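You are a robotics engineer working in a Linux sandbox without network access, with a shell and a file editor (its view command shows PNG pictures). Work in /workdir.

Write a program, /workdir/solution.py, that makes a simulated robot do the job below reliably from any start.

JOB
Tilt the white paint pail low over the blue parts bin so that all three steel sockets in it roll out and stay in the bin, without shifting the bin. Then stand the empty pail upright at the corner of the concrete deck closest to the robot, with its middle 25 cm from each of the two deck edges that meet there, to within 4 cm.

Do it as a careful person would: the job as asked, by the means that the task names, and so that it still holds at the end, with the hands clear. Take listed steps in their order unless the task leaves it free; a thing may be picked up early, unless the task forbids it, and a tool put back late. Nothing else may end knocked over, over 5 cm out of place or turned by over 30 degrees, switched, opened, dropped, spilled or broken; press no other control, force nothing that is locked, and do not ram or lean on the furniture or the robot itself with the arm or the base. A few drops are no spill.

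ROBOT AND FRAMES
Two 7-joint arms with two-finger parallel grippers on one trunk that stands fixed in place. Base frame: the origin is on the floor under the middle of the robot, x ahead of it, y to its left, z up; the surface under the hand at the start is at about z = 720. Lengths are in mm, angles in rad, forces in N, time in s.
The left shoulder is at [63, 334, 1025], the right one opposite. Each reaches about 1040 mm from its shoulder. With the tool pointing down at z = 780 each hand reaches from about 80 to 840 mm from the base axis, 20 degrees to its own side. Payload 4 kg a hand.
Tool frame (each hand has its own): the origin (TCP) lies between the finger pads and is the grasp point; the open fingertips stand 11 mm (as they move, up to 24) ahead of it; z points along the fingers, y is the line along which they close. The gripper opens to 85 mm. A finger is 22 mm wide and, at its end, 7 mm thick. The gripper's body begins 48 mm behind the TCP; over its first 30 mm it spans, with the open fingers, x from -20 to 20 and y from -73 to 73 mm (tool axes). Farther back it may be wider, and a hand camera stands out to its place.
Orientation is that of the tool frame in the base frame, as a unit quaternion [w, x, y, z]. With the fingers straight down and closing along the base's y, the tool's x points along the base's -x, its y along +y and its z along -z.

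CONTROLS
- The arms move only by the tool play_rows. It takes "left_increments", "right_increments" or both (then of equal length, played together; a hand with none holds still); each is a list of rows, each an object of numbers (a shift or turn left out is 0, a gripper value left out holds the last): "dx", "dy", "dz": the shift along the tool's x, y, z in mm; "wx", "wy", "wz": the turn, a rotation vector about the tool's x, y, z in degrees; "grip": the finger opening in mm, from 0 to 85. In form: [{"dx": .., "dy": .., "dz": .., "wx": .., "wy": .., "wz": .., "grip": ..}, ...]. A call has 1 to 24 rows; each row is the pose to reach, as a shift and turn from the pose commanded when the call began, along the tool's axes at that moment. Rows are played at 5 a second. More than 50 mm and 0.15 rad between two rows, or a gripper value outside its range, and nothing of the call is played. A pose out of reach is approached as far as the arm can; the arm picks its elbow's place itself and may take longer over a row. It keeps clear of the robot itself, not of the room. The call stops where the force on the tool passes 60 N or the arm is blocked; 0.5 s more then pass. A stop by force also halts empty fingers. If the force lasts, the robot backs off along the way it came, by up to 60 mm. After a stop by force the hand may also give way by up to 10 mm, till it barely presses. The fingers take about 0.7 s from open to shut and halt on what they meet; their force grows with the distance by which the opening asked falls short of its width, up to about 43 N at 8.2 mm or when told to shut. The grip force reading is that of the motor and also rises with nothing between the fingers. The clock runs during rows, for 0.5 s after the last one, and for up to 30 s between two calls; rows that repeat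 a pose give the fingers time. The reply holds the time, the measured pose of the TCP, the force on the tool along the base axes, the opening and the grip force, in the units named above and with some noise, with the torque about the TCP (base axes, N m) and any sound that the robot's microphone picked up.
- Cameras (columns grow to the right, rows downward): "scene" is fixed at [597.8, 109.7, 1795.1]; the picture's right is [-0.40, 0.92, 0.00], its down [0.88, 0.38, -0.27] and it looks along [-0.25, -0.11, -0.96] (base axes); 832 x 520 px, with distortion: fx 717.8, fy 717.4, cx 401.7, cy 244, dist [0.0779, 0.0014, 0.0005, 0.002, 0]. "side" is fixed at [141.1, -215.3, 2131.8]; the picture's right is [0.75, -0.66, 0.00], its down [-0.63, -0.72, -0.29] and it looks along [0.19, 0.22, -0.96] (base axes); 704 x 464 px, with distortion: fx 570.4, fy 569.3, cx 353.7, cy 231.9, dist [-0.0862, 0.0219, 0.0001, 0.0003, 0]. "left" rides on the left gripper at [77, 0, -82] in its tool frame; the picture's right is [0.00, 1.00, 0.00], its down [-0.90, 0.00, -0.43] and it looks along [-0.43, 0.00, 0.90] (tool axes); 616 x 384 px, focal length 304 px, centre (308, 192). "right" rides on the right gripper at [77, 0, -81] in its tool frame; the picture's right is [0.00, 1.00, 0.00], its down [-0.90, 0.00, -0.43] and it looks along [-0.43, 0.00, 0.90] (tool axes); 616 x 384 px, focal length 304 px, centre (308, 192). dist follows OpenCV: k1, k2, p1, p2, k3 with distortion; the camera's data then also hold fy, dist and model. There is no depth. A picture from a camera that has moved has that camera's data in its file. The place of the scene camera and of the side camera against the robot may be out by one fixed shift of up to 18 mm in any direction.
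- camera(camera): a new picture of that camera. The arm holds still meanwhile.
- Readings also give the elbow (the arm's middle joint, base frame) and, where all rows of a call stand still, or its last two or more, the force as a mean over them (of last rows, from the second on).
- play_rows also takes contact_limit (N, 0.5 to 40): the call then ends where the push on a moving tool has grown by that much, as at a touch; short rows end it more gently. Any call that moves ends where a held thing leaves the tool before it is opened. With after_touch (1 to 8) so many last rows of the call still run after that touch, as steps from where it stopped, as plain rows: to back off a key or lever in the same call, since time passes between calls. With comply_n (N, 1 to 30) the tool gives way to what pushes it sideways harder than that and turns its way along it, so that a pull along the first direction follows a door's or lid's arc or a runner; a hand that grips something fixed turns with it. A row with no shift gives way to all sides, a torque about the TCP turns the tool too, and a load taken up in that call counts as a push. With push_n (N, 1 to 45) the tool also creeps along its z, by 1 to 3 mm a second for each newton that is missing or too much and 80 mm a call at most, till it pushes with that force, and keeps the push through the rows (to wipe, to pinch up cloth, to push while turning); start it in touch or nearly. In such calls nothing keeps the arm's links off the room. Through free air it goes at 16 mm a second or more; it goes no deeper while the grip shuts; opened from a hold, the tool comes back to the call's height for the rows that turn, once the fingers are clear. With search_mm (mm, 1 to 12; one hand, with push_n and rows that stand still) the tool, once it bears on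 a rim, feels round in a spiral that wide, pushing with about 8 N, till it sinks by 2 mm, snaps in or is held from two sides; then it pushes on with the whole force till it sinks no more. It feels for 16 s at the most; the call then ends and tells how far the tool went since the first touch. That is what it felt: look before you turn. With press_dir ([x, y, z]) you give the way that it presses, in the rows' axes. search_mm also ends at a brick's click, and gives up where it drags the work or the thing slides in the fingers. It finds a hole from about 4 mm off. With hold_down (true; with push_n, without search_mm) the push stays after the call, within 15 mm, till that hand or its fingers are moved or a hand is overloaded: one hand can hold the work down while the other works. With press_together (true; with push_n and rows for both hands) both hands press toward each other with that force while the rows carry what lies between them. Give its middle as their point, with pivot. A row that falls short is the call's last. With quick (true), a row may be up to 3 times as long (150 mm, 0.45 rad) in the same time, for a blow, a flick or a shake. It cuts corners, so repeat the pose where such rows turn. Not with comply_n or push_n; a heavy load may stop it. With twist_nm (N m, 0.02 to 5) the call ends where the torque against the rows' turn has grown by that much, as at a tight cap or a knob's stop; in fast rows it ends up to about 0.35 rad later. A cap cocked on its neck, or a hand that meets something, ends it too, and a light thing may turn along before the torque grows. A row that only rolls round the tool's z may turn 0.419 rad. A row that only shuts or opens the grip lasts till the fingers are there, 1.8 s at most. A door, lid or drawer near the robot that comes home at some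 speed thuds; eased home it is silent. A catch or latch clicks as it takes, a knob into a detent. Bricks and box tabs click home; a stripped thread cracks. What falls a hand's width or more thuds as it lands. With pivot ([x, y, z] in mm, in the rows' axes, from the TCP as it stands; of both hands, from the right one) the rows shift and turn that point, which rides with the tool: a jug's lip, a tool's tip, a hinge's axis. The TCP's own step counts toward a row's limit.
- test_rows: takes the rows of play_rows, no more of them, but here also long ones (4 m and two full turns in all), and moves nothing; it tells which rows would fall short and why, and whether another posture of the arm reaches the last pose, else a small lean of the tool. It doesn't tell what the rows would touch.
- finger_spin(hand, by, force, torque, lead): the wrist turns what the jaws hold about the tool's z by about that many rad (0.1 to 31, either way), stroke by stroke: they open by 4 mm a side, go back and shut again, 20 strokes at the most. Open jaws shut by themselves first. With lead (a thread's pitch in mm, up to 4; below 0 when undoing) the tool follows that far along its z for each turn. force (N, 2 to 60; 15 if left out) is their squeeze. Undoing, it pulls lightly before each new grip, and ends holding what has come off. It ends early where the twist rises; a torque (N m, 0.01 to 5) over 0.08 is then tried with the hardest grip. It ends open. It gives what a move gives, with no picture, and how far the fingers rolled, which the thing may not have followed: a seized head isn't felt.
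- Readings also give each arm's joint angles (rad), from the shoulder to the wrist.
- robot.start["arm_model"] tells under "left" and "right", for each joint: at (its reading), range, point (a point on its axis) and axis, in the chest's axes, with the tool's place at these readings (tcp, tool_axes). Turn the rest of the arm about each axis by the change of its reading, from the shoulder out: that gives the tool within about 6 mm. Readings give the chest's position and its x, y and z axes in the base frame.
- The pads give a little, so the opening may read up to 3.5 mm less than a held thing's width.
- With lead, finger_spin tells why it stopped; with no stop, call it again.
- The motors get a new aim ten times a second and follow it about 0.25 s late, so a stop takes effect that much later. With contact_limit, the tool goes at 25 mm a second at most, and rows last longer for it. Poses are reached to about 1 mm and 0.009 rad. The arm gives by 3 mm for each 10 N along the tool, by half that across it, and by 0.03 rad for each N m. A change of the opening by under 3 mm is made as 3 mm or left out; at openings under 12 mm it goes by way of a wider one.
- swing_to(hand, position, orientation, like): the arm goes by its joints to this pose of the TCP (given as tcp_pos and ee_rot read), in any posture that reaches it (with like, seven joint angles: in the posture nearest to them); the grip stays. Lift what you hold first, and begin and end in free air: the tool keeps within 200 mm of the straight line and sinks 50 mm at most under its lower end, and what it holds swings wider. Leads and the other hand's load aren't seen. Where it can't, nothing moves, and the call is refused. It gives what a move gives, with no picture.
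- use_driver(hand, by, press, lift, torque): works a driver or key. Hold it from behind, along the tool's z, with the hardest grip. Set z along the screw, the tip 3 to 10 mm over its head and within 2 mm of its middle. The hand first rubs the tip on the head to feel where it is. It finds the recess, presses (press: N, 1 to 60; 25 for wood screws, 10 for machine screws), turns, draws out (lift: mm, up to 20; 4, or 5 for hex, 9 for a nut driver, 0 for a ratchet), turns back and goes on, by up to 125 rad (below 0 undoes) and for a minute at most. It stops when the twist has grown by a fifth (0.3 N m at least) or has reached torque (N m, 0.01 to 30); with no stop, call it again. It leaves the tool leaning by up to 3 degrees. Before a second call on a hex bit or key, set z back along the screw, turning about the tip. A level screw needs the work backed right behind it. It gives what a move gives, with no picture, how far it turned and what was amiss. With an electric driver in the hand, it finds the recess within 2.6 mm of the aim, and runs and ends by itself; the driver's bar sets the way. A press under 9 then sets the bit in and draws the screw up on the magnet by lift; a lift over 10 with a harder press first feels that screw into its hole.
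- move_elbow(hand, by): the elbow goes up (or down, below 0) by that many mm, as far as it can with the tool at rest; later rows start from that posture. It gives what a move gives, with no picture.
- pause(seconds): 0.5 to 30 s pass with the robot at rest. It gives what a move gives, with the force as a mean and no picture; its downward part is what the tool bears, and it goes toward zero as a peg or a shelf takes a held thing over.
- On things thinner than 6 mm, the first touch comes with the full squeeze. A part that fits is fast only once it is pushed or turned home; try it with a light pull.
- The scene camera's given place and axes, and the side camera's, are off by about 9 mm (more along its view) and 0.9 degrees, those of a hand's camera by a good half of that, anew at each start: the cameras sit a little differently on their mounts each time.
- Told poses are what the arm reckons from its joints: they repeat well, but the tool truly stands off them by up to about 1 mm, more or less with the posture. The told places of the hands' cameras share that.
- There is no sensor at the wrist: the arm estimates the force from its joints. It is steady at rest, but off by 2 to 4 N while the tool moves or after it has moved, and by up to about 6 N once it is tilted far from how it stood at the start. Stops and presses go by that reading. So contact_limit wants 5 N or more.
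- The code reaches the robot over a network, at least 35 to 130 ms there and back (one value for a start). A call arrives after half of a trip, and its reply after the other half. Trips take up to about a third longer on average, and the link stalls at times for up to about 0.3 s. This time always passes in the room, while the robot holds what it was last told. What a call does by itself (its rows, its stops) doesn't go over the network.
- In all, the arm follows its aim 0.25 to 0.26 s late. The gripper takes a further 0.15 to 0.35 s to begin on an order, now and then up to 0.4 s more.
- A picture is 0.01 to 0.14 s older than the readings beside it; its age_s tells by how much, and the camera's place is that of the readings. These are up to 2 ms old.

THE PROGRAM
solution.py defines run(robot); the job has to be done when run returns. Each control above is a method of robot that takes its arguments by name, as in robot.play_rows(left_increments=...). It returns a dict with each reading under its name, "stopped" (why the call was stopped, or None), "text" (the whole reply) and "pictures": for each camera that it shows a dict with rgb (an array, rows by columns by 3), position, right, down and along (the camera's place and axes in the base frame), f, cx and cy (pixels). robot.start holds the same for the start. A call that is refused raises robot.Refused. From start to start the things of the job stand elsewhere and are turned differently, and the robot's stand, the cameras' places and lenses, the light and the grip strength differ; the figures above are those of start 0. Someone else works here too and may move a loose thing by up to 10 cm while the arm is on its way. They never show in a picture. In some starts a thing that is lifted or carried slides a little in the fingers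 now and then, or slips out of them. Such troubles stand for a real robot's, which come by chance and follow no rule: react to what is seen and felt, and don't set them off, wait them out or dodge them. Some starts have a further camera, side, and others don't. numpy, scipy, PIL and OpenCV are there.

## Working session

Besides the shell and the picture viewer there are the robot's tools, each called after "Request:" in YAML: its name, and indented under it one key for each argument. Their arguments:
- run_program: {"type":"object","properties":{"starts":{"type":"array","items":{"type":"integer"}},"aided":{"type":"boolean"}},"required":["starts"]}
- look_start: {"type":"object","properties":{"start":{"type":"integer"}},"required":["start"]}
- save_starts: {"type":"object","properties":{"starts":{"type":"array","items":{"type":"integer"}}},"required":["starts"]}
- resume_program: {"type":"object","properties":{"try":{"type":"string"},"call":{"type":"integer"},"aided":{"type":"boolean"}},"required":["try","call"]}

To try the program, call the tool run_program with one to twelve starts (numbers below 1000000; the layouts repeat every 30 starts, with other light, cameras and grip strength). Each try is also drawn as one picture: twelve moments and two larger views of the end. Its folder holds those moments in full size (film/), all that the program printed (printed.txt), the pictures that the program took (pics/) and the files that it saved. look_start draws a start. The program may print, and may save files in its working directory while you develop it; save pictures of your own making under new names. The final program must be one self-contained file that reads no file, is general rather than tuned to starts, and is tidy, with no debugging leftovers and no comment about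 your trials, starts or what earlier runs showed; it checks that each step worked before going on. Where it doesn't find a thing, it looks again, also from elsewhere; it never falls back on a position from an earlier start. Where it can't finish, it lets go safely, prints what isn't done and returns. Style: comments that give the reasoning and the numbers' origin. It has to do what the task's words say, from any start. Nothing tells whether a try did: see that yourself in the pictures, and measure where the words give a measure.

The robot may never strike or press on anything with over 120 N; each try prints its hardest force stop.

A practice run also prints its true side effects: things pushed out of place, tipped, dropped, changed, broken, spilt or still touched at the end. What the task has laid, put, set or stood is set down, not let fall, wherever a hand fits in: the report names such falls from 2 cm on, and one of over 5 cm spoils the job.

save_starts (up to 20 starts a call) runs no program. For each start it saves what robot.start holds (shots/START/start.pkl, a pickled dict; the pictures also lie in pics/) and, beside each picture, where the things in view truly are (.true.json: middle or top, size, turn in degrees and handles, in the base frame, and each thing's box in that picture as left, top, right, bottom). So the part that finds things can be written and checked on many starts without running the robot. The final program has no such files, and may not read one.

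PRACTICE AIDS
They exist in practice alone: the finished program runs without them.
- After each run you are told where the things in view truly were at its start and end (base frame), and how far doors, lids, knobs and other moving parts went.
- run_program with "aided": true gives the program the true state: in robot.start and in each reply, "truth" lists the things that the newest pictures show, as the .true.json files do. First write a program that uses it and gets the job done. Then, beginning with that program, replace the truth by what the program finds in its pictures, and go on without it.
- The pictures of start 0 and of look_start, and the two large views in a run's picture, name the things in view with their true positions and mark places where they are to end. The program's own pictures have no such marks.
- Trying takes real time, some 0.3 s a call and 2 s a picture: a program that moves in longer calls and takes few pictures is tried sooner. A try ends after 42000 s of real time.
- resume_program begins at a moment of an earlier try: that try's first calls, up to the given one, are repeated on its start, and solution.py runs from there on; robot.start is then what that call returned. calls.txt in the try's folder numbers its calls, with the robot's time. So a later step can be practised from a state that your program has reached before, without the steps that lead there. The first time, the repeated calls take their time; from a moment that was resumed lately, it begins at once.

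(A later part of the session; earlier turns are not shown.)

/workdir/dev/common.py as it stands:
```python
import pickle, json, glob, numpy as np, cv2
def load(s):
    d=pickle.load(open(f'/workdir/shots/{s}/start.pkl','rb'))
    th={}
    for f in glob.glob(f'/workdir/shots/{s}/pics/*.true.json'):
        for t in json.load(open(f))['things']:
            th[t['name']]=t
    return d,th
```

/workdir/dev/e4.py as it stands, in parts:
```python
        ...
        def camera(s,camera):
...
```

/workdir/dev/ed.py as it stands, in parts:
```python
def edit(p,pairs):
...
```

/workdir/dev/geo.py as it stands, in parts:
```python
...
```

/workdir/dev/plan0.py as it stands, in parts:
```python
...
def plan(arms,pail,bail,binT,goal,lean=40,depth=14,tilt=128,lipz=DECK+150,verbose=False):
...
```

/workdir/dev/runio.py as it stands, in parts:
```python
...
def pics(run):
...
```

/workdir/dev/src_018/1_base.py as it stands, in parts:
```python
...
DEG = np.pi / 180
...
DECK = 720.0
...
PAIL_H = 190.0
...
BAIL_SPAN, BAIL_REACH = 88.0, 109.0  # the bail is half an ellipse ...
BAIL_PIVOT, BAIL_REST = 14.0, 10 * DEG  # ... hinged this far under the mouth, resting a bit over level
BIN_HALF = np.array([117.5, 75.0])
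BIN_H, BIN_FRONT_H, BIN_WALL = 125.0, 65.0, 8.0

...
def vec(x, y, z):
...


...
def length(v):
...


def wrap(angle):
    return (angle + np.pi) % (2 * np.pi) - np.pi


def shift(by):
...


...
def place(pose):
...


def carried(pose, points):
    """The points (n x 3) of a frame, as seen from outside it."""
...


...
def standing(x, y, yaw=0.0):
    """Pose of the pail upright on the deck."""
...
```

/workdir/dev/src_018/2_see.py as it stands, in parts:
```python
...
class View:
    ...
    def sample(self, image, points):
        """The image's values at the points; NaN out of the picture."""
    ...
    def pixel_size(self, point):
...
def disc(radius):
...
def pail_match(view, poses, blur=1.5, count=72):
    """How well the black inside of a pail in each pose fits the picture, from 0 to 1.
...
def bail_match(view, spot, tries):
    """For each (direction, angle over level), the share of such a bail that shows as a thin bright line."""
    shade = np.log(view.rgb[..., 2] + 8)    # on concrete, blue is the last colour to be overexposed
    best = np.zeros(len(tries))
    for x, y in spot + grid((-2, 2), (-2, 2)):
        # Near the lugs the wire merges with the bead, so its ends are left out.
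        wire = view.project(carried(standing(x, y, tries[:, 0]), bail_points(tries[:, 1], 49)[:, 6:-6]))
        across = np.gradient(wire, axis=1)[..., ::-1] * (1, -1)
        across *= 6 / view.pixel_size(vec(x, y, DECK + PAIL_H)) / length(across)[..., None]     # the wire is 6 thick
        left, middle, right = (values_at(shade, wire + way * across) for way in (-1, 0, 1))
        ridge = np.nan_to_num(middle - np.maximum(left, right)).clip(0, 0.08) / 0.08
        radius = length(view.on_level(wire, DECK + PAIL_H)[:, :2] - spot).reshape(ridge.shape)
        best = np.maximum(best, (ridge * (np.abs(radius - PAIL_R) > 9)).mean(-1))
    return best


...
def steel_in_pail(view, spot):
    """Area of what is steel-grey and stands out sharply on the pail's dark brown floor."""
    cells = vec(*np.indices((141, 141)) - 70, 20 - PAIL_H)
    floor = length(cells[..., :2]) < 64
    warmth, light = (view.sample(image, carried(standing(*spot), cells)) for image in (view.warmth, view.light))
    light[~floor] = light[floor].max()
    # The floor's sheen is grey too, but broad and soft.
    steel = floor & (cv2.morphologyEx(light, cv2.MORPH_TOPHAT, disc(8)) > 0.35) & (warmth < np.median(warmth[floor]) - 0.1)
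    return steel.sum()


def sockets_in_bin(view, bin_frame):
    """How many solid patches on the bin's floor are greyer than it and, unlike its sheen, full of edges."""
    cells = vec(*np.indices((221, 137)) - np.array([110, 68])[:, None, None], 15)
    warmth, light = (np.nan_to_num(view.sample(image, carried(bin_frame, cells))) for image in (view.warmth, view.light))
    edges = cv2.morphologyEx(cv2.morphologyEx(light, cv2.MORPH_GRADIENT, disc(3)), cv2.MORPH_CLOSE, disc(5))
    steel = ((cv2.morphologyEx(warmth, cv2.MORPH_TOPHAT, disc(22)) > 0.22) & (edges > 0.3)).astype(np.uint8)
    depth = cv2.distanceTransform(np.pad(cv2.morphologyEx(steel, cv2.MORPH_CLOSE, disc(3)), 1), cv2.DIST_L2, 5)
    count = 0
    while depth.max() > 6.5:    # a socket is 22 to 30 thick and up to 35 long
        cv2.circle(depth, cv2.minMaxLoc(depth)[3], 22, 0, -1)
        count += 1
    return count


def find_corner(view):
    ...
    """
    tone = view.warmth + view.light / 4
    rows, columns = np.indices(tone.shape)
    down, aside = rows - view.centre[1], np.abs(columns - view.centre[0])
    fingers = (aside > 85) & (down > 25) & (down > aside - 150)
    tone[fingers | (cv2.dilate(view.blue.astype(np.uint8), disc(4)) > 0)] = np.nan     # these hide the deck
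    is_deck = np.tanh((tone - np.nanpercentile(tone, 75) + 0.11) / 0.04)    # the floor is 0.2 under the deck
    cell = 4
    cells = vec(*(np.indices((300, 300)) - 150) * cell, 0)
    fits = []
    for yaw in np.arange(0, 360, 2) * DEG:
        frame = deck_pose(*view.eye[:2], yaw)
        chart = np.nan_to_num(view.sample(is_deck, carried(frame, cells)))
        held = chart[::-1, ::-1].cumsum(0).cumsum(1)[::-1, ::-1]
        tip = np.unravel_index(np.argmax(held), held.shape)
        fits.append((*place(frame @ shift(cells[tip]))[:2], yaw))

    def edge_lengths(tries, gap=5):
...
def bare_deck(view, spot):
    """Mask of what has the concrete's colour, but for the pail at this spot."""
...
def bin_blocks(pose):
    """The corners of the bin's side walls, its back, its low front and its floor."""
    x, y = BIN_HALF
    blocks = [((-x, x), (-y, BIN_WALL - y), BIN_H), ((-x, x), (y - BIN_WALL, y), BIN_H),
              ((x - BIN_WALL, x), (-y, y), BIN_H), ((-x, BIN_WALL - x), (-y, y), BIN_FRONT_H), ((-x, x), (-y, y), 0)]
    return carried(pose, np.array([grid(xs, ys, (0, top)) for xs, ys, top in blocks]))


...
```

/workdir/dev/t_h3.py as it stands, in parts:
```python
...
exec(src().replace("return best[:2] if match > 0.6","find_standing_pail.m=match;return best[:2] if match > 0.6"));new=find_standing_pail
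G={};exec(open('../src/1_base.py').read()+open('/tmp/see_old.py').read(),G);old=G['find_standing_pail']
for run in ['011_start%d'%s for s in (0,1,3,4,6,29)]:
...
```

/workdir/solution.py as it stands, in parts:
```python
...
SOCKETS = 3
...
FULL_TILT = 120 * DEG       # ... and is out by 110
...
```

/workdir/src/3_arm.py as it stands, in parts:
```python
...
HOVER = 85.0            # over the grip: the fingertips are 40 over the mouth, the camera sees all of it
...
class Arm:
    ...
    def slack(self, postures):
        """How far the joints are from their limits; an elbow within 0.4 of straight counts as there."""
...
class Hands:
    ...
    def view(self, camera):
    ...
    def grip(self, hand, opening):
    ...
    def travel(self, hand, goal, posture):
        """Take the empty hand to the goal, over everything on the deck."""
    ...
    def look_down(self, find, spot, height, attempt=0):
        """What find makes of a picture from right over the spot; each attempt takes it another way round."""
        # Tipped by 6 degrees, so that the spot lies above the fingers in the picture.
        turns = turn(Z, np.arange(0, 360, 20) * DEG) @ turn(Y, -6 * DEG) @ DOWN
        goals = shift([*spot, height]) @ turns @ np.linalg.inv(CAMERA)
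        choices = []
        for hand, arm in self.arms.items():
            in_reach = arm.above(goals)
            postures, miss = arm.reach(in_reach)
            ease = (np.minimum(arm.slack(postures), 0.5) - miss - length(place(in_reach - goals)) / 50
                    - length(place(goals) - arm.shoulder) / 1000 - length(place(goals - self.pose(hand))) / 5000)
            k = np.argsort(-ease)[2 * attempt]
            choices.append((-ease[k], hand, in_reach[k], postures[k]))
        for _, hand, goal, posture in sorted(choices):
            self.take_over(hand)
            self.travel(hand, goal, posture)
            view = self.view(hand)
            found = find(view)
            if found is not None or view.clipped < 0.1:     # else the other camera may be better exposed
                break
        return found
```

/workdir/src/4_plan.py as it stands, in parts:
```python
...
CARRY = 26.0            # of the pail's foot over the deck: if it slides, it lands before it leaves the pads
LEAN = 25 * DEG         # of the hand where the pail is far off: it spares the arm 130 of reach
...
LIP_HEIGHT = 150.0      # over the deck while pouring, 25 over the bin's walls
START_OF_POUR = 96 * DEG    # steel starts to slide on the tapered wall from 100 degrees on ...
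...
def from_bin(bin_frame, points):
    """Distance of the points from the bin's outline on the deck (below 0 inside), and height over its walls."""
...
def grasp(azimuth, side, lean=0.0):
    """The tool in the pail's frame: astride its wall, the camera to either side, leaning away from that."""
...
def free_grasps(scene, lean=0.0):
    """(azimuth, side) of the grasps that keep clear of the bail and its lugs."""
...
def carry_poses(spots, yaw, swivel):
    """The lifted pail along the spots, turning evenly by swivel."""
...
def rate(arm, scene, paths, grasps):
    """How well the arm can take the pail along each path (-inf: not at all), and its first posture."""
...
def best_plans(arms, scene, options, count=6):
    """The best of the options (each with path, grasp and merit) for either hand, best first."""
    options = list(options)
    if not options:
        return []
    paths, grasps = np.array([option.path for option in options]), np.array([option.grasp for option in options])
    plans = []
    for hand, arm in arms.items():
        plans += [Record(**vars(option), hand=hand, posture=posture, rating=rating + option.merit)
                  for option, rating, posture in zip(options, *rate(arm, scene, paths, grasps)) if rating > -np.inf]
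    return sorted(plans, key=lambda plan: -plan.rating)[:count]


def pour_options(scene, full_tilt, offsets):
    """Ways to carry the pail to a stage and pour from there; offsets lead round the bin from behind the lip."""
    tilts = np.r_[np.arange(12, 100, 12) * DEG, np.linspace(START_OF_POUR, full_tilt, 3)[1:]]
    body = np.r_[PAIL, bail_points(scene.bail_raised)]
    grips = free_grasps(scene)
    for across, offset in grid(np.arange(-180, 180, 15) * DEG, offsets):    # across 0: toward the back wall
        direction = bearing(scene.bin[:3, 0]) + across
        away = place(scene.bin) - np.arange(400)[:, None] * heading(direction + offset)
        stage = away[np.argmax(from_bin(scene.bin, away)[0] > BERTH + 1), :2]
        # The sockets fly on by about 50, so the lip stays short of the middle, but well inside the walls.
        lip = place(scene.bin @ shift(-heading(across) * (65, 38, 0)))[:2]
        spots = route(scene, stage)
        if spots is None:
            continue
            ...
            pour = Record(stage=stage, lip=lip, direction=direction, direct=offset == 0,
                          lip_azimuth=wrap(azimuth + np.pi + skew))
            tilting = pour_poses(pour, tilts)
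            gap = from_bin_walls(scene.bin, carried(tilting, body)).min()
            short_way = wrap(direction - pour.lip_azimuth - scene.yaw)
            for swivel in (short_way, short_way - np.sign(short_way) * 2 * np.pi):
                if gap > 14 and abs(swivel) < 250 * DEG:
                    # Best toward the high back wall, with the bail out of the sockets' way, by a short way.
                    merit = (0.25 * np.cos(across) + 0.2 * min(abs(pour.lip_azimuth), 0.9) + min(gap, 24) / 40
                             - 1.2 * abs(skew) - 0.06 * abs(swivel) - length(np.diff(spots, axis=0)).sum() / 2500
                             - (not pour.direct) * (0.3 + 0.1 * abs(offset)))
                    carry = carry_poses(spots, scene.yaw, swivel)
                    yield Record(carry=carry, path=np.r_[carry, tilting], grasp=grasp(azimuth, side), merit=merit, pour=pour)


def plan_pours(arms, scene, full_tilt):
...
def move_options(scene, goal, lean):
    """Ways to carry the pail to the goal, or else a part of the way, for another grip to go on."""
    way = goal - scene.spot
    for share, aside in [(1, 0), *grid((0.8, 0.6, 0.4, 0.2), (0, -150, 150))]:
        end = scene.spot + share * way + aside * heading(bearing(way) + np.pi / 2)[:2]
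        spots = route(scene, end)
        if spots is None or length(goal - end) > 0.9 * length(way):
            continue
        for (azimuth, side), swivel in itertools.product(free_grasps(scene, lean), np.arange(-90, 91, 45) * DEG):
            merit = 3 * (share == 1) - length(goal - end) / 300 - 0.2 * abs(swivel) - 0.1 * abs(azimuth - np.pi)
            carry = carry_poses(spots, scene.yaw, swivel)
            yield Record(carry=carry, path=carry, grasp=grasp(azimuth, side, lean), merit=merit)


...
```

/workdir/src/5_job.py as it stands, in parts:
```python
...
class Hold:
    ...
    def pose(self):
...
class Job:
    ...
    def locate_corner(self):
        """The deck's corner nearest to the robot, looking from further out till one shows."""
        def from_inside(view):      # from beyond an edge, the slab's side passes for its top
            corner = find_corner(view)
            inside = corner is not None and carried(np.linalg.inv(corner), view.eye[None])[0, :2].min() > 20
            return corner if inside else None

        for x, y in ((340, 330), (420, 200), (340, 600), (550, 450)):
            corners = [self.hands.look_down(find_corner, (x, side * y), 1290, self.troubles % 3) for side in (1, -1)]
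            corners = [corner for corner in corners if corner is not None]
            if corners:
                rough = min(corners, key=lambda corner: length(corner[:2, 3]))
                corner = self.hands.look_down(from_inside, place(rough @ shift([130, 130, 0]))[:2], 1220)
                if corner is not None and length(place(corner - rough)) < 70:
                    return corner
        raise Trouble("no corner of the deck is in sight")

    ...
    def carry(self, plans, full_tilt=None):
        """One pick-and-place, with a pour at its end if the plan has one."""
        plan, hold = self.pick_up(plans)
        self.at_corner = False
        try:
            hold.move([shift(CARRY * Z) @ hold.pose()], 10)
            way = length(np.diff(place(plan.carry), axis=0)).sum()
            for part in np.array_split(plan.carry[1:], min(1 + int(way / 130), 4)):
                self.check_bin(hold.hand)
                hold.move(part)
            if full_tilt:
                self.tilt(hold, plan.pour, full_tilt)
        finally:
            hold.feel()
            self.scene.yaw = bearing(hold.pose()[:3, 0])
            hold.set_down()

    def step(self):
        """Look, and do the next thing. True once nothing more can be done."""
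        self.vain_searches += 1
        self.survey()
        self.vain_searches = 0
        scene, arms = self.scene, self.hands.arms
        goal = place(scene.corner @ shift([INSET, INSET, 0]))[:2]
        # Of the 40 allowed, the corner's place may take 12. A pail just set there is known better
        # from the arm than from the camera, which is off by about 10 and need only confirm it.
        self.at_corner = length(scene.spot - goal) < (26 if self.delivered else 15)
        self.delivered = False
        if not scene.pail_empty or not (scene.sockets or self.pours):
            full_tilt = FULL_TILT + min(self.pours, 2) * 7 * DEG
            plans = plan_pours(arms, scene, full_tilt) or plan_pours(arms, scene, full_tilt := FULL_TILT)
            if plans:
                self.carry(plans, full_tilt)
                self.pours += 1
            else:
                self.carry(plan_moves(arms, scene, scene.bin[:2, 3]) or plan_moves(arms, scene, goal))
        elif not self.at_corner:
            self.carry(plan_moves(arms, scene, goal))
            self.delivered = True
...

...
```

```bash
cd /workdir && cp -r src dev/src_025 && cat src/[1-5]_*.py > /tmp/all.py && awk 'length>110 {print FILENAME":"FNR": "length": "$0}' src/*.py; python3 -m pyflakes /tmp/all.py; python3 - <<'E'
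import ast,re,collections
s=open('/tmp/all.py').read()
t=ast.parse(s)
names=[]
for n in ast.walk(t):
    if isinstance(n,(ast.FunctionDef,ast.ClassDef)): names.append(n.name)
    if isinstance(n,ast.Name) and isinstance(n.ctx,ast.Store): names.append(n.id)
    if isinstance(n,ast.Attribute) and isinstance(n.ctx,ast.Store): names.append(n.attr)
    if isinstance(n,ast.arg): names.append(n.arg)
for n in sorted(set(names)):
    if len(re.findall(r'\b'+n+r'\b',s))<2: print('once',n)
E
```

```text
src/2_see.py:105: 112:         return pail_match(view, shift(tries[:, 2:] * Z) @ standing(*tries.T[:2]), 2.5) - (tries[:, 2] / 40) ** 2
src/2_see.py:120: 117:         across *= 6 / view.pixel_size(vec(x, y, DECK + PAIL_H)) / length(across)[..., None]     # the wire is 6 thick
src/2_see.py:147: 112:     warmth, light = (view.sample(image, carried(standing(*spot), cells)) for image in (view.warmth, view.light))
src/2_see.py:150: 123:     steel = floor & (cv2.morphologyEx(light, cv2.MORPH_TOPHAT, disc(8)) > 0.35) & (warmth < np.median(warmth[floor]) - 0.1)
src/2_see.py:157: 121:     warmth, light = (np.nan_to_num(view.sample(image, carried(bin_frame, cells))) for image in (view.warmth, view.light))
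src/2_see.py:160: 111:     depth = cv2.distanceTransform(np.pad(cv2.morphologyEx(steel, cv2.MORPH_CLOSE, disc(3)), 1), cv2.DIST_L2, 5)
src/2_see.py:216: 117:               ((x - BIN_WALL, x), (-y, y), BIN_H), ((-x, BIN_WALL - x), (-y, y), BIN_FRONT_H), ((-x, x), (-y, y), 0)]
src/3_arm.py:203: 113:                     - length(place(goals) - arm.shoulder) / 1000 - length(place(goals - self.pose(hand))) / 5000)
src/4_plan.py:22: 112:     """Distance of the points from the bin's outline on the deck (below 0 inside), and height over its walls."""
src/4_plan.py:62: 118:         room = np.minimum(from_bin(scene.bin, points)[0], carried(np.linalg.inv(scene.corner), points)[:, :2].min(-1))
src/4_plan.py:80: 113:     begin, foot = (0, CARRY) if pour.direct else (55 * DEG, np.interp(tilts, (0, 55 * DEG), (CARRY, LIP_HEIGHT)))
src/4_plan.py:83: 122:     heights = np.maximum(foot + PAIL_H * np.cos(tilts), LIP_HEIGHT + np.interp(tilts, (70 * DEG, START_OF_POUR), (38, 0)))
src/4_plan.py:111: 114:         keep = (miss < 3) & (slack[alive] > 0.08) & (room[alive] > 15) & (np.abs(postures - before).max(-1) < 0.9)
src/4_plan.py:123: 113:     paths, grasps = np.array([option.path for option in options]), np.array([option.grasp for option in options])
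src/4_plan.py:127: 116:                   for option, rating, posture in zip(options, *rate(arm, scene, paths, grasps)) if rating > -np.inf]
src/4_plan.py:132: 112:     """Ways to carry the pail to a stage and pour from there; offsets lead round the bin from behind the lip."""
src/4_plan.py:145: 119:         for (azimuth, side), skew in itertools.product(grips[::1 if offset == 0 else 3], np.arange(-40, 41, 20) * DEG):
src/4_plan.py:157: 113:                              - 1.2 * abs(skew) - 0.06 * abs(swivel) - length(np.diff(spots, axis=0)).sum() / 2500
src/4_plan.py:160: 125:                     yield Record(carry=carry, path=np.r_[carry, tilting], grasp=grasp(azimuth, side), merit=merit, pour=pour)
src/4_plan.py:181: 113:         for (azimuth, side), swivel in itertools.product(free_grasps(scene, lean), np.arange(-90, 91, 45) * DEG):
src/4_plan.py:182: 112:             merit = 3 * (share == 1) - length(goal - end) / 300 - 0.2 * abs(swivel) - 0.1 * abs(azimuth - np.pi)
src/4_plan.py:188: 124:     return best_plans(arms, scene, move_options(scene, goal, 0)) or best_plans(arms, scene, move_options(scene, goal, LEAN))
src/5_job.py:29: 114:         """The pail in the tool's frame, for rows of (x, y, slide toward its foot, turn about y, turn about x)."""
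src/5_job.py:57: 112:         """The fingers reach 54 down the wall. Small slides are made up for, larger ones call for a new grip."""
src/5_job.py:111: 117:             corners = [self.hands.look_down(find_corner, (x, side * y), 1290, self.troubles % 3) for side in (1, -1)]
src/5_job.py:121: 116:         """Look down on each hinted spot, then all over the deck, till the thing is found right under the camera."""
src/5_job.py:159: 115:         scene.bare = {camera: bare_deck(view, scene.spot) for camera, view in views.items() if view.clipped <= 0.5}
src/5_job.py:192: 116:             hands.travel(plan.hand, standing(*scene.spot, scene.yaw) @ plan.grasp @ shift(-HOVER * Z), plan.posture)
src/5_job.py:222: 116:         shakes = np.tile([0, -20], 7)[:-1]      # along its axis: worth 5 degrees more to a socket that still sticks
once run
python3.13: No module named pyflakes
```

```bash
cd /workdir && cat dev/ed.py && PYTHONPATH=dev python3 - <<'E'
from ed import edit
edit('src/2_see.py',[
('''        return pail_match(view, shift(tries[:, 2:] * Z) @ standing(*tries.T[:2]), 2.5) - (tries[:, 2] / 40) ** 2
''','''        x, y, rise = tries.T
        return pail_match(view, shift(rise[:, None] * Z) @ standing(x, y), 2.5) - (rise / 40) ** 2
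'''),
('''    best = np.zeros(len(tries))
    for x, y in spot''','''    thickness = BAIL_WIRE / view.pixel_size(vec(*spot, DECK + PAIL_H))
    best = np.zeros(len(tries))
    for x, y in spot'''),
('''        across *= 6 / view.pixel_size(vec(x, y, DECK + PAIL_H)) / length(across)[..., None]     # the wire is 6 thick
''','''        across *= thickness / length(across)[..., None]
'''),
('''    warmth, light = (view.sample(image, carried(standing(*spot), cells)) for image in (view.warmth, view.light))
    light[~floor] = light[floor].max()
    # The floor's sheen is grey too, but broad and soft.
    steel = floor & (cv2.morphologyEx(light, cv2.MORPH_TOPHAT, disc(8)) > 0.35) & (warmth < np.median(warmth[floor]) - 0.1)
    return steel.sum()
''','''    points = carried(standing(*spot), cells)
    warmth, light = view.sample(view.warmth, points), view.sample(view.light, points)
    light[~floor] = light[floor].max()
    grey = warmth < np.median(warmth[floor]) - 0.1
    sharp = cv2.morphologyEx(light, cv2.MORPH_TOPHAT, disc(8)) > 0.35   # the floor's sheen is broad and soft
    return (floor & grey & sharp).sum()
'''),
('''    cells = vec(*np.indices((221, 137)) - np.array([110, 68])[:, None, None], 15)
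    warmth, light = (np.nan_to_num(view.sample(image, carried(bin_frame, cells))) for image in (view.warmth, view.light))
''','''    points = carried(bin_frame, vec(*np.mgrid[-110:111, -68:69], 15))    # each mm of the floor, at socket height
    warmth, light = (np.nan_to_num(view.sample(image, points)) for image in (view.warmth, view.light))
'''),
('''    depth = cv2.distanceTransform(np.pad(cv2.morphologyEx(steel, cv2.MORPH_CLOSE, disc(3)), 1), cv2.DIST_L2, 5)
''','''    solid = cv2.morphologyEx(steel, cv2.MORPH_CLOSE, disc(3))
    depth = cv2.distanceTransform(np.pad(solid, 1), cv2.DIST_L2, 5)
'''),
('''    blocks = [((-x, x), (-y, BIN_WALL - y), BIN_H), ((-x, x), (y - BIN_WALL, y), BIN_H),
              ((x - BIN_WALL, x), (-y, y), BIN_H), ((-x, BIN_WALL - x), (-y, y), BIN_FRONT_H), ((-x, x), (-y, y), 0)]
''','''    blocks = [((-x, x), (-y, BIN_WALL - y), BIN_H), ((-x, x), (y - BIN_WALL, y), BIN_H),
              ((x - BIN_WALL, x), (-y, y), BIN_H), ((-x, BIN_WALL - x), (-y, y), BIN_FRONT_H),
              ((-x, x), (-y, y), 0)]
'''),
('''    cells = vec(*np.indices((141, 141)) - 70, 20 - PAIL_H)
''','''    cells = vec(*np.mgrid[-70:71, -70:71], 20 - PAIL_H)     # each mm of the floor, at socket height
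'''),
('''    cells = vec(*(np.indices((300, 300)) - 150) * cell, 0)
''','''    cells = vec(*np.mgrid[-600:600:cell, -600:600:cell], 0)
'''),
('''# each mm of the floor, at socket height
    warmth, light = (np.nan''','''# each mm, at socket height
    warmth, light = (np.nan'''),
])
edit('src/1_base.py',[
('''BAIL_PIVOT, BAIL_REST = 14.0, 10 * DEG  # ... hinged this far under the mouth, resting a bit over level
''','''BAIL_PIVOT, BAIL_REST = 14.0, 10 * DEG  # ... hinged this far under the mouth, resting a bit over level
BAIL_WIRE = 6.0
'''),
])
edit('src/3_arm.py',[
('''            ease = (np.minimum(arm.slack(postures), 0.5) - miss - length(place(in_reach - goals)) / 50
                    - length(place(goals) - arm.shoulder) / 1000 - length(place(goals - self.pose(hand))) / 5000)
''','''            # First of all the pose has to be reached; then a near arm and a short way are preferred.
            ease = (np.minimum(arm.slack(postures), 0.5) - miss - length(place(in_reach - goals)) / 50
                    - length(place(goals) - arm.shoulder) / 1000
                    - length(place(goals - self.pose(hand))) / 5000)
'''),
])
edit('src/4_plan.py',[
('''    """Distance of the points from the bin's outline on the deck (below 0 inside), and height over its walls."""
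''','''    """Distance of the points from the bin's outline (below 0 inside), and their height over its walls."""
'''),
('''        room = np.minimum(from_bin(scene.bin, points)[0], carried(np.linalg.inv(scene.corner), points)[:, :2].min(-1))
''','''        from_edges = carried(np.linalg.inv(scene.corner), points)[:, :2].min(-1)
        room = np.minimum(from_bin(scene.bin, points)[0], from_edges)
'''),
('''    begin, foot = (0, CARRY) if pour.direct else (55 * DEG, np.interp(tilts, (0, 55 * DEG), (CARRY, LIP_HEIGHT)))
''','''    begin = 0 if pour.direct else 55 * DEG
    foot = CARRY if pour.direct else np.interp(tilts, (0, begin), (CARRY, LIP_HEIGHT))
'''),
('''    heights = np.maximum(foot + PAIL_H * np.cos(tilts), LIP_HEIGHT + np.interp(tilts, (70 * DEG, START_OF_POUR), (38, 0)))
''','''    lowest = LIP_HEIGHT + np.interp(tilts, (70 * DEG, START_OF_POUR), (38, 0))
    heights = np.maximum(foot + PAIL_H * np.cos(tilts), lowest)
'''),
('''        keep = (miss < 3) & (slack[alive] > 0.08) & (room[alive] > 15) & (np.abs(postures - before).max(-1) < 0.9)
''','''        smooth = np.abs(postures - before).max(-1) < 0.9
        keep = (miss < 3) & (slack[alive] > 0.08) & (room[alive] > 15) & smooth
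'''),
('''    paths, grasps = np.array([option.path for option in options]), np.array([option.grasp for option in options])
''','''    paths = np.array([option.path for option in options])
    grasps = np.array([option.grasp for option in options])
'''),
('''        plans += [Record(**vars(option), hand=hand, posture=posture, rating=rating + option.merit)
                  for option, rating, posture in zip(options, *rate(arm, scene, paths, grasps)) if rating > -np.inf]
''','''        ratings, postures = rate(arm, scene, paths, grasps)
        plans += [Record(**vars(option), hand=hand, posture=posture, rating=rating + option.merit)
                  for option, rating, posture in zip(options, ratings, postures) if rating > -np.inf]
'''),
('''    """Ways to carry the pail to a stage and pour from there; offsets lead round the bin from behind the lip."""
''','''    """Ways to carry the pail to a stage and pour; offsets lead round the bin from the stage behind the lip."""
'''),
('''    grips = free_grasps(scene)
''','''    grips, skews = free_grasps(scene), np.arange(-40, 41, 20) * DEG
'''),
('''itertools.product(grips[::1 if offset == 0 else 3], np.arange(-40, 41, 20) * DEG):''','''itertools.product(grips[::1 if offset == 0 else 3], skews):'''),
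('''                    merit = (0.25 * np.cos(across) + 0.2 * min(abs(pour.lip_azimuth), 0.9) + min(gap, 24) / 40
                             - 1.2 * abs(skew) - 0.06 * abs(swivel) - length(np.diff(spots, axis=0)).sum() / 2500
                             - (not pour.direct) * (0.3 + 0.1 * abs(offset)))
                    carry = carry_poses(spots, scene.yaw, swivel)
                    yield Record(carry=carry, path=np.r_[carry, tilting], grasp=grasp(azimuth, side), merit=merit, pour=pour)
''','''                    merit = (0.25 * np.cos(across) + 0.2 * min(abs(pour.lip_azimuth), 0.9) + min(gap, 24) / 40
                             - 1.2 * abs(skew) - 0.06 * abs(swivel) - way_length(spots) / 2500
                             - (not pour.direct) * (0.3 + 0.1 * abs(offset)))
                    carry = carry_poses(spots, scene.yaw, swivel)
                    yield Record(carry=carry, path=np.r_[carry, tilting], grasp=grasp(azimuth, side),
                                 merit=merit, pour=pour)
'''),
('''    way = goal - scene.spot
    for share, aside in''','''    way, grips = goal - scene.spot, free_grasps(scene, lean)
    for share, aside in'''),
('''itertools.product(free_grasps(scene, lean), np.arange(-90, 91, 45) * DEG):
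            merit = 3 * (share == 1) - length(goal - end) / 300 - 0.2 * abs(swivel) - 0.1 * abs(azimuth - np.pi)
''','''itertools.product(grips, np.arange(-90, 91, 45) * DEG):
            # Best all the way in one go, with little turning, and gripped right opposite the bail.
            merit = (3 * (share == 1) - length(goal - end) / 300
                     - 0.2 * abs(swivel) - 0.1 * abs(azimuth - np.pi))
'''),
('''    return best_plans(arms, scene, move_options(scene, goal, 0)) or best_plans(arms, scene, move_options(scene, goal, LEAN))''',
'''    """With the fingers straight down if that is within reach, else leaning."""
    return (best_plans(arms, scene, move_options(scene, goal, 0))
            or best_plans(arms, scene, move_options(scene, goal, LEAN)))'''),
('''    """Ways to carry the pail to a stage and pour; offsets lead round the bin from the stage behind the lip."""
''','''    """Ways to carry the pail to a stage and pour there. Offsets lead round the bin from behind the lip."""
'''),
])
edit('src/1_base.py',[
('''def wrap(angle):''','''def way_length(points):
    return length(np.diff(points, axis=0)).sum()


def wrap(angle):'''),
])
edit('src/5_job.py',[
('''        """The pail in the tool's frame, for rows of (x, y, slide toward its foot, turn about y, turn about x)."""
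''','''        """The pail in the tool's frame, for rows of (x, y, slide toward its foot, turns about y and x)."""
'''),
('''        """The fingers reach 54 down the wall. Small slides are made up for, larger ones call for a new grip."""
''','''        """The fingers reach 54 down the wall. Small slides are made up for, larger ones need a new grip."""
'''),
('''        for x, y in ((340, 330), (420, 200), (340, 600), (550, 450)):
            corners = [self.hands.look_down(find_corner, (x, side * y), 1290, self.troubles % 3) for side in (1, -1)]
''','''        for x, y in ((340, 330), (420, 200), (340, 600), (550, 450)):   # to both sides, within easy reach
            corners = [self.hands.look_down(find_corner, (x, side * y), 1290, self.troubles % 3)
                       for side in (1, -1)]
'''),
('''        """Look down on each hinted spot, then all over the deck, till the thing is found right under the camera."""
''','''        """Look down on each hinted spot, then all over the deck, till the thing is right under the camera."""
'''),
('''        scene.bare = {camera: bare_deck(view, scene.spot) for camera, view in views.items() if view.clipped <= 0.5}
''','''        scene.bare = {camera: bare_deck(view, scene.spot) for camera, view in views.items()
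                      if view.clipped <= 0.5}
'''),
('''            hands.travel(plan.hand, standing(*scene.spot, scene.yaw) @ plan.grasp @ shift(-HOVER * Z), plan.posture)
''','''            hover = standing(*scene.spot, scene.yaw) @ plan.grasp @ shift(-HOVER * Z)
            hands.travel(plan.hand, hover, plan.posture)
'''),
('''        shakes = np.tile([0, -20], 7)[:-1]      # along its axis: worth 5 degrees more to a socket that still sticks
''','''        shakes = np.tile([0, -20], 7)[:-1]      # along its axis: worth 5 degrees more to a socket that sticks
'''),
('''            way = length(np.diff(place(plan.carry), axis=0)).sum()
            for part in np.array_split(plan.carry[1:], min(1 + int(way / 130), 4)):
''','''            looks = min(1 + int(way_length(place(plan.carry)) / 130), 4)    # one for each hand's breadth or so
            for part in np.array_split(plan.carry[1:], looks):
'''),
])
E
tail -c 100 src/1_base.py | cat -A | tail -5; head -5 src/2_see.py | cat -A; tail -c 80 src/4_plan.py | cat -A; awk 'length>110 {print FILENAME":"FNR": "length": "$0}' src/*.py; cat src/[1-5]_*.py | grep -n -B3 '^# -----'
```

```text
def edit(p,pairs):
    s=open(p).read()
    for a,b in pairs:
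        assert s.count(a)==1,a
        s=s.replace(a,b)
    open(p,'w').write(s)
            break$
            steps, halvings = steps / 2, halvings - 1$
    return best, scores[k]$
$
$
# ------------------------------------------------------------------------------------------ seeing$
$
class View:$
    """One picture with its camera. Colours are compared as ratios, since the exposure varies."""$
l, 0))$
            or best_plans(arms, scene, move_options(scene, goal, LEAN)))$
src/5_job.py:249: 111:             looks = min(1 + int(way_length(place(plan.carry)) / 130), 4)    # one for each hand's breadth or so
36-BIN_H, BIN_FRONT_H, BIN_WALL = 125.0, 65.0, 8.0
37-
38-
39:# ---------------------------------------------------------------------------------------- geometry
--
134-    return best, scores[k]
135-
136-
137:# ------------------------------------------------------------------------------------------ seeing
--
383-
384-
385-
386:# ------------------------------------------------------------------------------------------ moving
--
598-        return found
599-
600-
601:# ---------------------------------------------------------------------------------------- planning
--
797-            or best_plans(arms, scene, move_options(scene, goal, LEAN)))
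798-
799-
800:# ----------------------------------------------------------------------------------------- holding
--
885-        self.hands.let_go(self.hand)
886-
887-
888:# ----------------------------------------------------------------------------------------- the job
```

```bash
cd /workdir && PYTHONPATH=dev python3 - <<'E'
from ed import edit
edit('src/5_job.py',[
('''4)    # one for each hand's breadth or so
''','''4)    # so a slide is seen early
'''),
('''        if not scene.pail_empty or not (scene.sockets or self.pours):
            full_tilt = FULL_TILT + min(self.pours, 2) * 7 * DEG
''','''        if not self.poured():
            full_tilt = FULL_TILT + min(self.pours, 2) * 7 * DEG    # steeper for a socket that has stayed in
'''),
('''    def step(self):
''','''    def poured(self):
        """Pail and bin are both looked into, as either look alone can be misled by glare."""
        if self.scene.pail_empty:
            return self.scene.sockets > 0 or self.pours > 0
        return self.scene.sockets >= SOCKETS and self.pours >= 3

    def step(self):
'''),
])
s=open('src/2_see.py').read().rstrip('\n')+'\n'; open('src/2_see.py','w').write(s)
E
cat src/[1-5]_*.py > solution.py; awk 'length>110' solution.py; python3 -c "
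import re;s=open('solution.py').read();print(len(re.findall(r'\n\n\n\n',s)), len(s.split('\n')))
import solution"; cat dev/t_chain.py | head -40; cat dev/runio.py
```

```text
0 1121
# Monte Carlo: pail displaced from its stage (moved or dropped); can the planner finish the job?
from common import *
from runio import src
import time,sys,os
exec(src())
part=int(sys.argv[1]);N=int(sys.argv[2]);full=len(sys.argv)>3
tot=bad=0;steps=[]
for s in range(part,30,2):
  rng=np.random.default_rng(s)
  d,t=load(s);arms={h:Arm(d,h) for h in HANDS}
  P=np.array(t['paint pail']['centre'][:2]);B=t['parts bin'];goal=P+(20,-170)
  sc=Record(spot=P*1.0,yaw=48.8*DEG,bail_raised=BAIL_REST,bin=deck_pose(*B['centre'][:2],(B['yaw']+90)*DEG),corner=deck_pose(*(P-(230,420))))
  f=f'/tmp/stage{s}.pkl'
  if not os.path.exists(f):
    p=plan_pours(arms,sc,FULL_TILT)[0];pickle.dump((p.pour.stage,p.pour.direction-p.pour.lip_azimuth),open(f,'wb'))
  stage,yaw=pickle.load(open(f,'rb'));o=''
  for k in range(N):
    while 1:
        sc.spot=stage+heading(rng.uniform(0,7))[:2]*rng.uniform(80,220);sc.yaw=yaw+rng.normal()*1.0
        if from_bin(sc.bin,vec(*sc.spot,DECK)[None])[0][0]>83 and sc.spot[0]>P[0]-150:break
    s0=np.round([*sc.spot,wrap(sc.yaw)/DEG]);ok=False
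    for n in range(5):
        if full and plan_pours(arms,sc,FULL_TILT):ok=True;break
        mv=full and plan_moves(arms,sc,sc.bin[:2,3]) or plan_moves(arms,sc,goal)
        if not mv:break
        e=mv[0].carry[-1];sc.spot=e[:2,3];sc.yaw=bearing(e[:3,0])
        if not full and length(sc.spot-goal)<1:ok=True;break
    tot+=1;bad+=not ok;steps.append(n)
    if not ok:o+=f' {s0}@{n}'
  if o:print(s,B['centre'][:2],np.round(stage),o,flush=True)
print(bad,'of',tot,np.bincount(steps))
from geo import *
import glob,os
def pics(run):
    P=pickle.load(open(f'/workdir/runs/{run}/pics.pkl','rb'))
    return [(c,{**p,'rgb':cv2.imdecode(p['rgb'],1)},r,{x['name']:x for x in t or []}) for c,p,r,t in P]
def show(items,cols=3,w=None,name='m.png'):
    ims=[];cache={}
    for run,k in items:
        if run not in cache:cache[run]=pics(run)
        i=cache[run][k][1]['rgb'][:,:,::-1].copy();cv2.putText(i,f'{run} {k}',(10,25),0,.7,(0,0,255),2);ims.append(i)
    cv2.imwrite('/workdir/dev/'+name,montage(ims,cols,w))
def src(*names):
    return ''.join(open(f).read() for f in sorted(glob.glob('/workdir/src/[1-9]_*.py')))
```

```bash
cd /workdir/dev && cat > t_same.py <<'E'
from common import *
from runio import pics
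import glob
def mod(d):
    g={}; exec(''.join(open(f).read() for f in sorted(glob.glob(d+'/[1-5]_*.py'))),g); return g
A,B=mod('/workdir/dev/src_025'),mod('/workdir/src')
for s in (0,5,17):
    d,t=load(s);out=[]
    P=np.array(t['paint pail']['centre'][:2]);Bn=t['parts bin']
    for g in (A,B):
        arms={h:g['Arm'](d,h) for h in g['HANDS']}
        sc=g['Record'](spot=P*1.0,yaw=48.8*g['DEG'],bail_raised=g['BAIL_REST'],bin=g['deck_pose'](*Bn['centre'][:2],(Bn['yaw']+90)*g['DEG']),corner=g['deck_pose'](*(P-(230,420))))
        p=g['plan_pours'](arms,sc,g['FULL_TILT']);m=g['plan_moves'](arms,sc,P+(20,-170))
        out.append(np.r_[[x.rating for x in p+m],p[0].path.ravel()])
    print(s,np.abs(out[0]-out[1]).max())
for run in ('024_start1000','024_start1005'):
    for k,(c,p,r,t) in enumerate(pics(run)):
        if c in('left','right') and abs(p['position'][2]-1195)<6:
            o=[]
            for g in (A,B):
                v=g['View'](p);sp=g['find_standing_pail'](v,v.eye[:2]-300,v.eye[:2]+300);b=g['find_bin'](v)
                o.append((None if sp is None else (np.round(sp),int(g['steel_in_pail'](v,sp)) if np.linalg.norm(sp-v.eye[:2])<40 else None,np.round(g['find_bail']([v],sp,None),2)),None if b is None else g['sockets_in_bin'](v,b)))
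            print(k,str(o[0])==str(o[1]),o[1])
E
python3 t_same.py
```

```text
0 0.0
5 0.0
17 0.0
7 True (None, 0)
8 True ((array([426., -73.]), 1823, array([0.77, 0.17])), None)
47 True ((array([594., -52.]), None, array([2.02, 0.17])), 3)
48 True ((array([593., -48.]), 0, array([2.09, 0.17])), 4)
65 True (None, 3)
66 True ((array([ 456., -228.]), 0, array([1.95, 0.17])), 1)
7 True (None, 0)
8 True (None, 0)
9 True ((array([427., -77.]), 1637, array([0.84, 0.17])), None)
54 True ((array([470., 206.]), None, array([1.75, 0.17])), 3)
55 True ((array([472., 207.]), None, array([1.12, 0.17])), 3)
56 True ((array([471., 209.]), 0, array([0.98, 0.17])), 7)
57 True ((array([471., 209.]), 0, array([1.05, 0.17])), 4)
82 True (None, 3)
83 True (None, 3)
84 True ((array([ 453., -244.]), 0, array([1.05, 0.17])), None)
```

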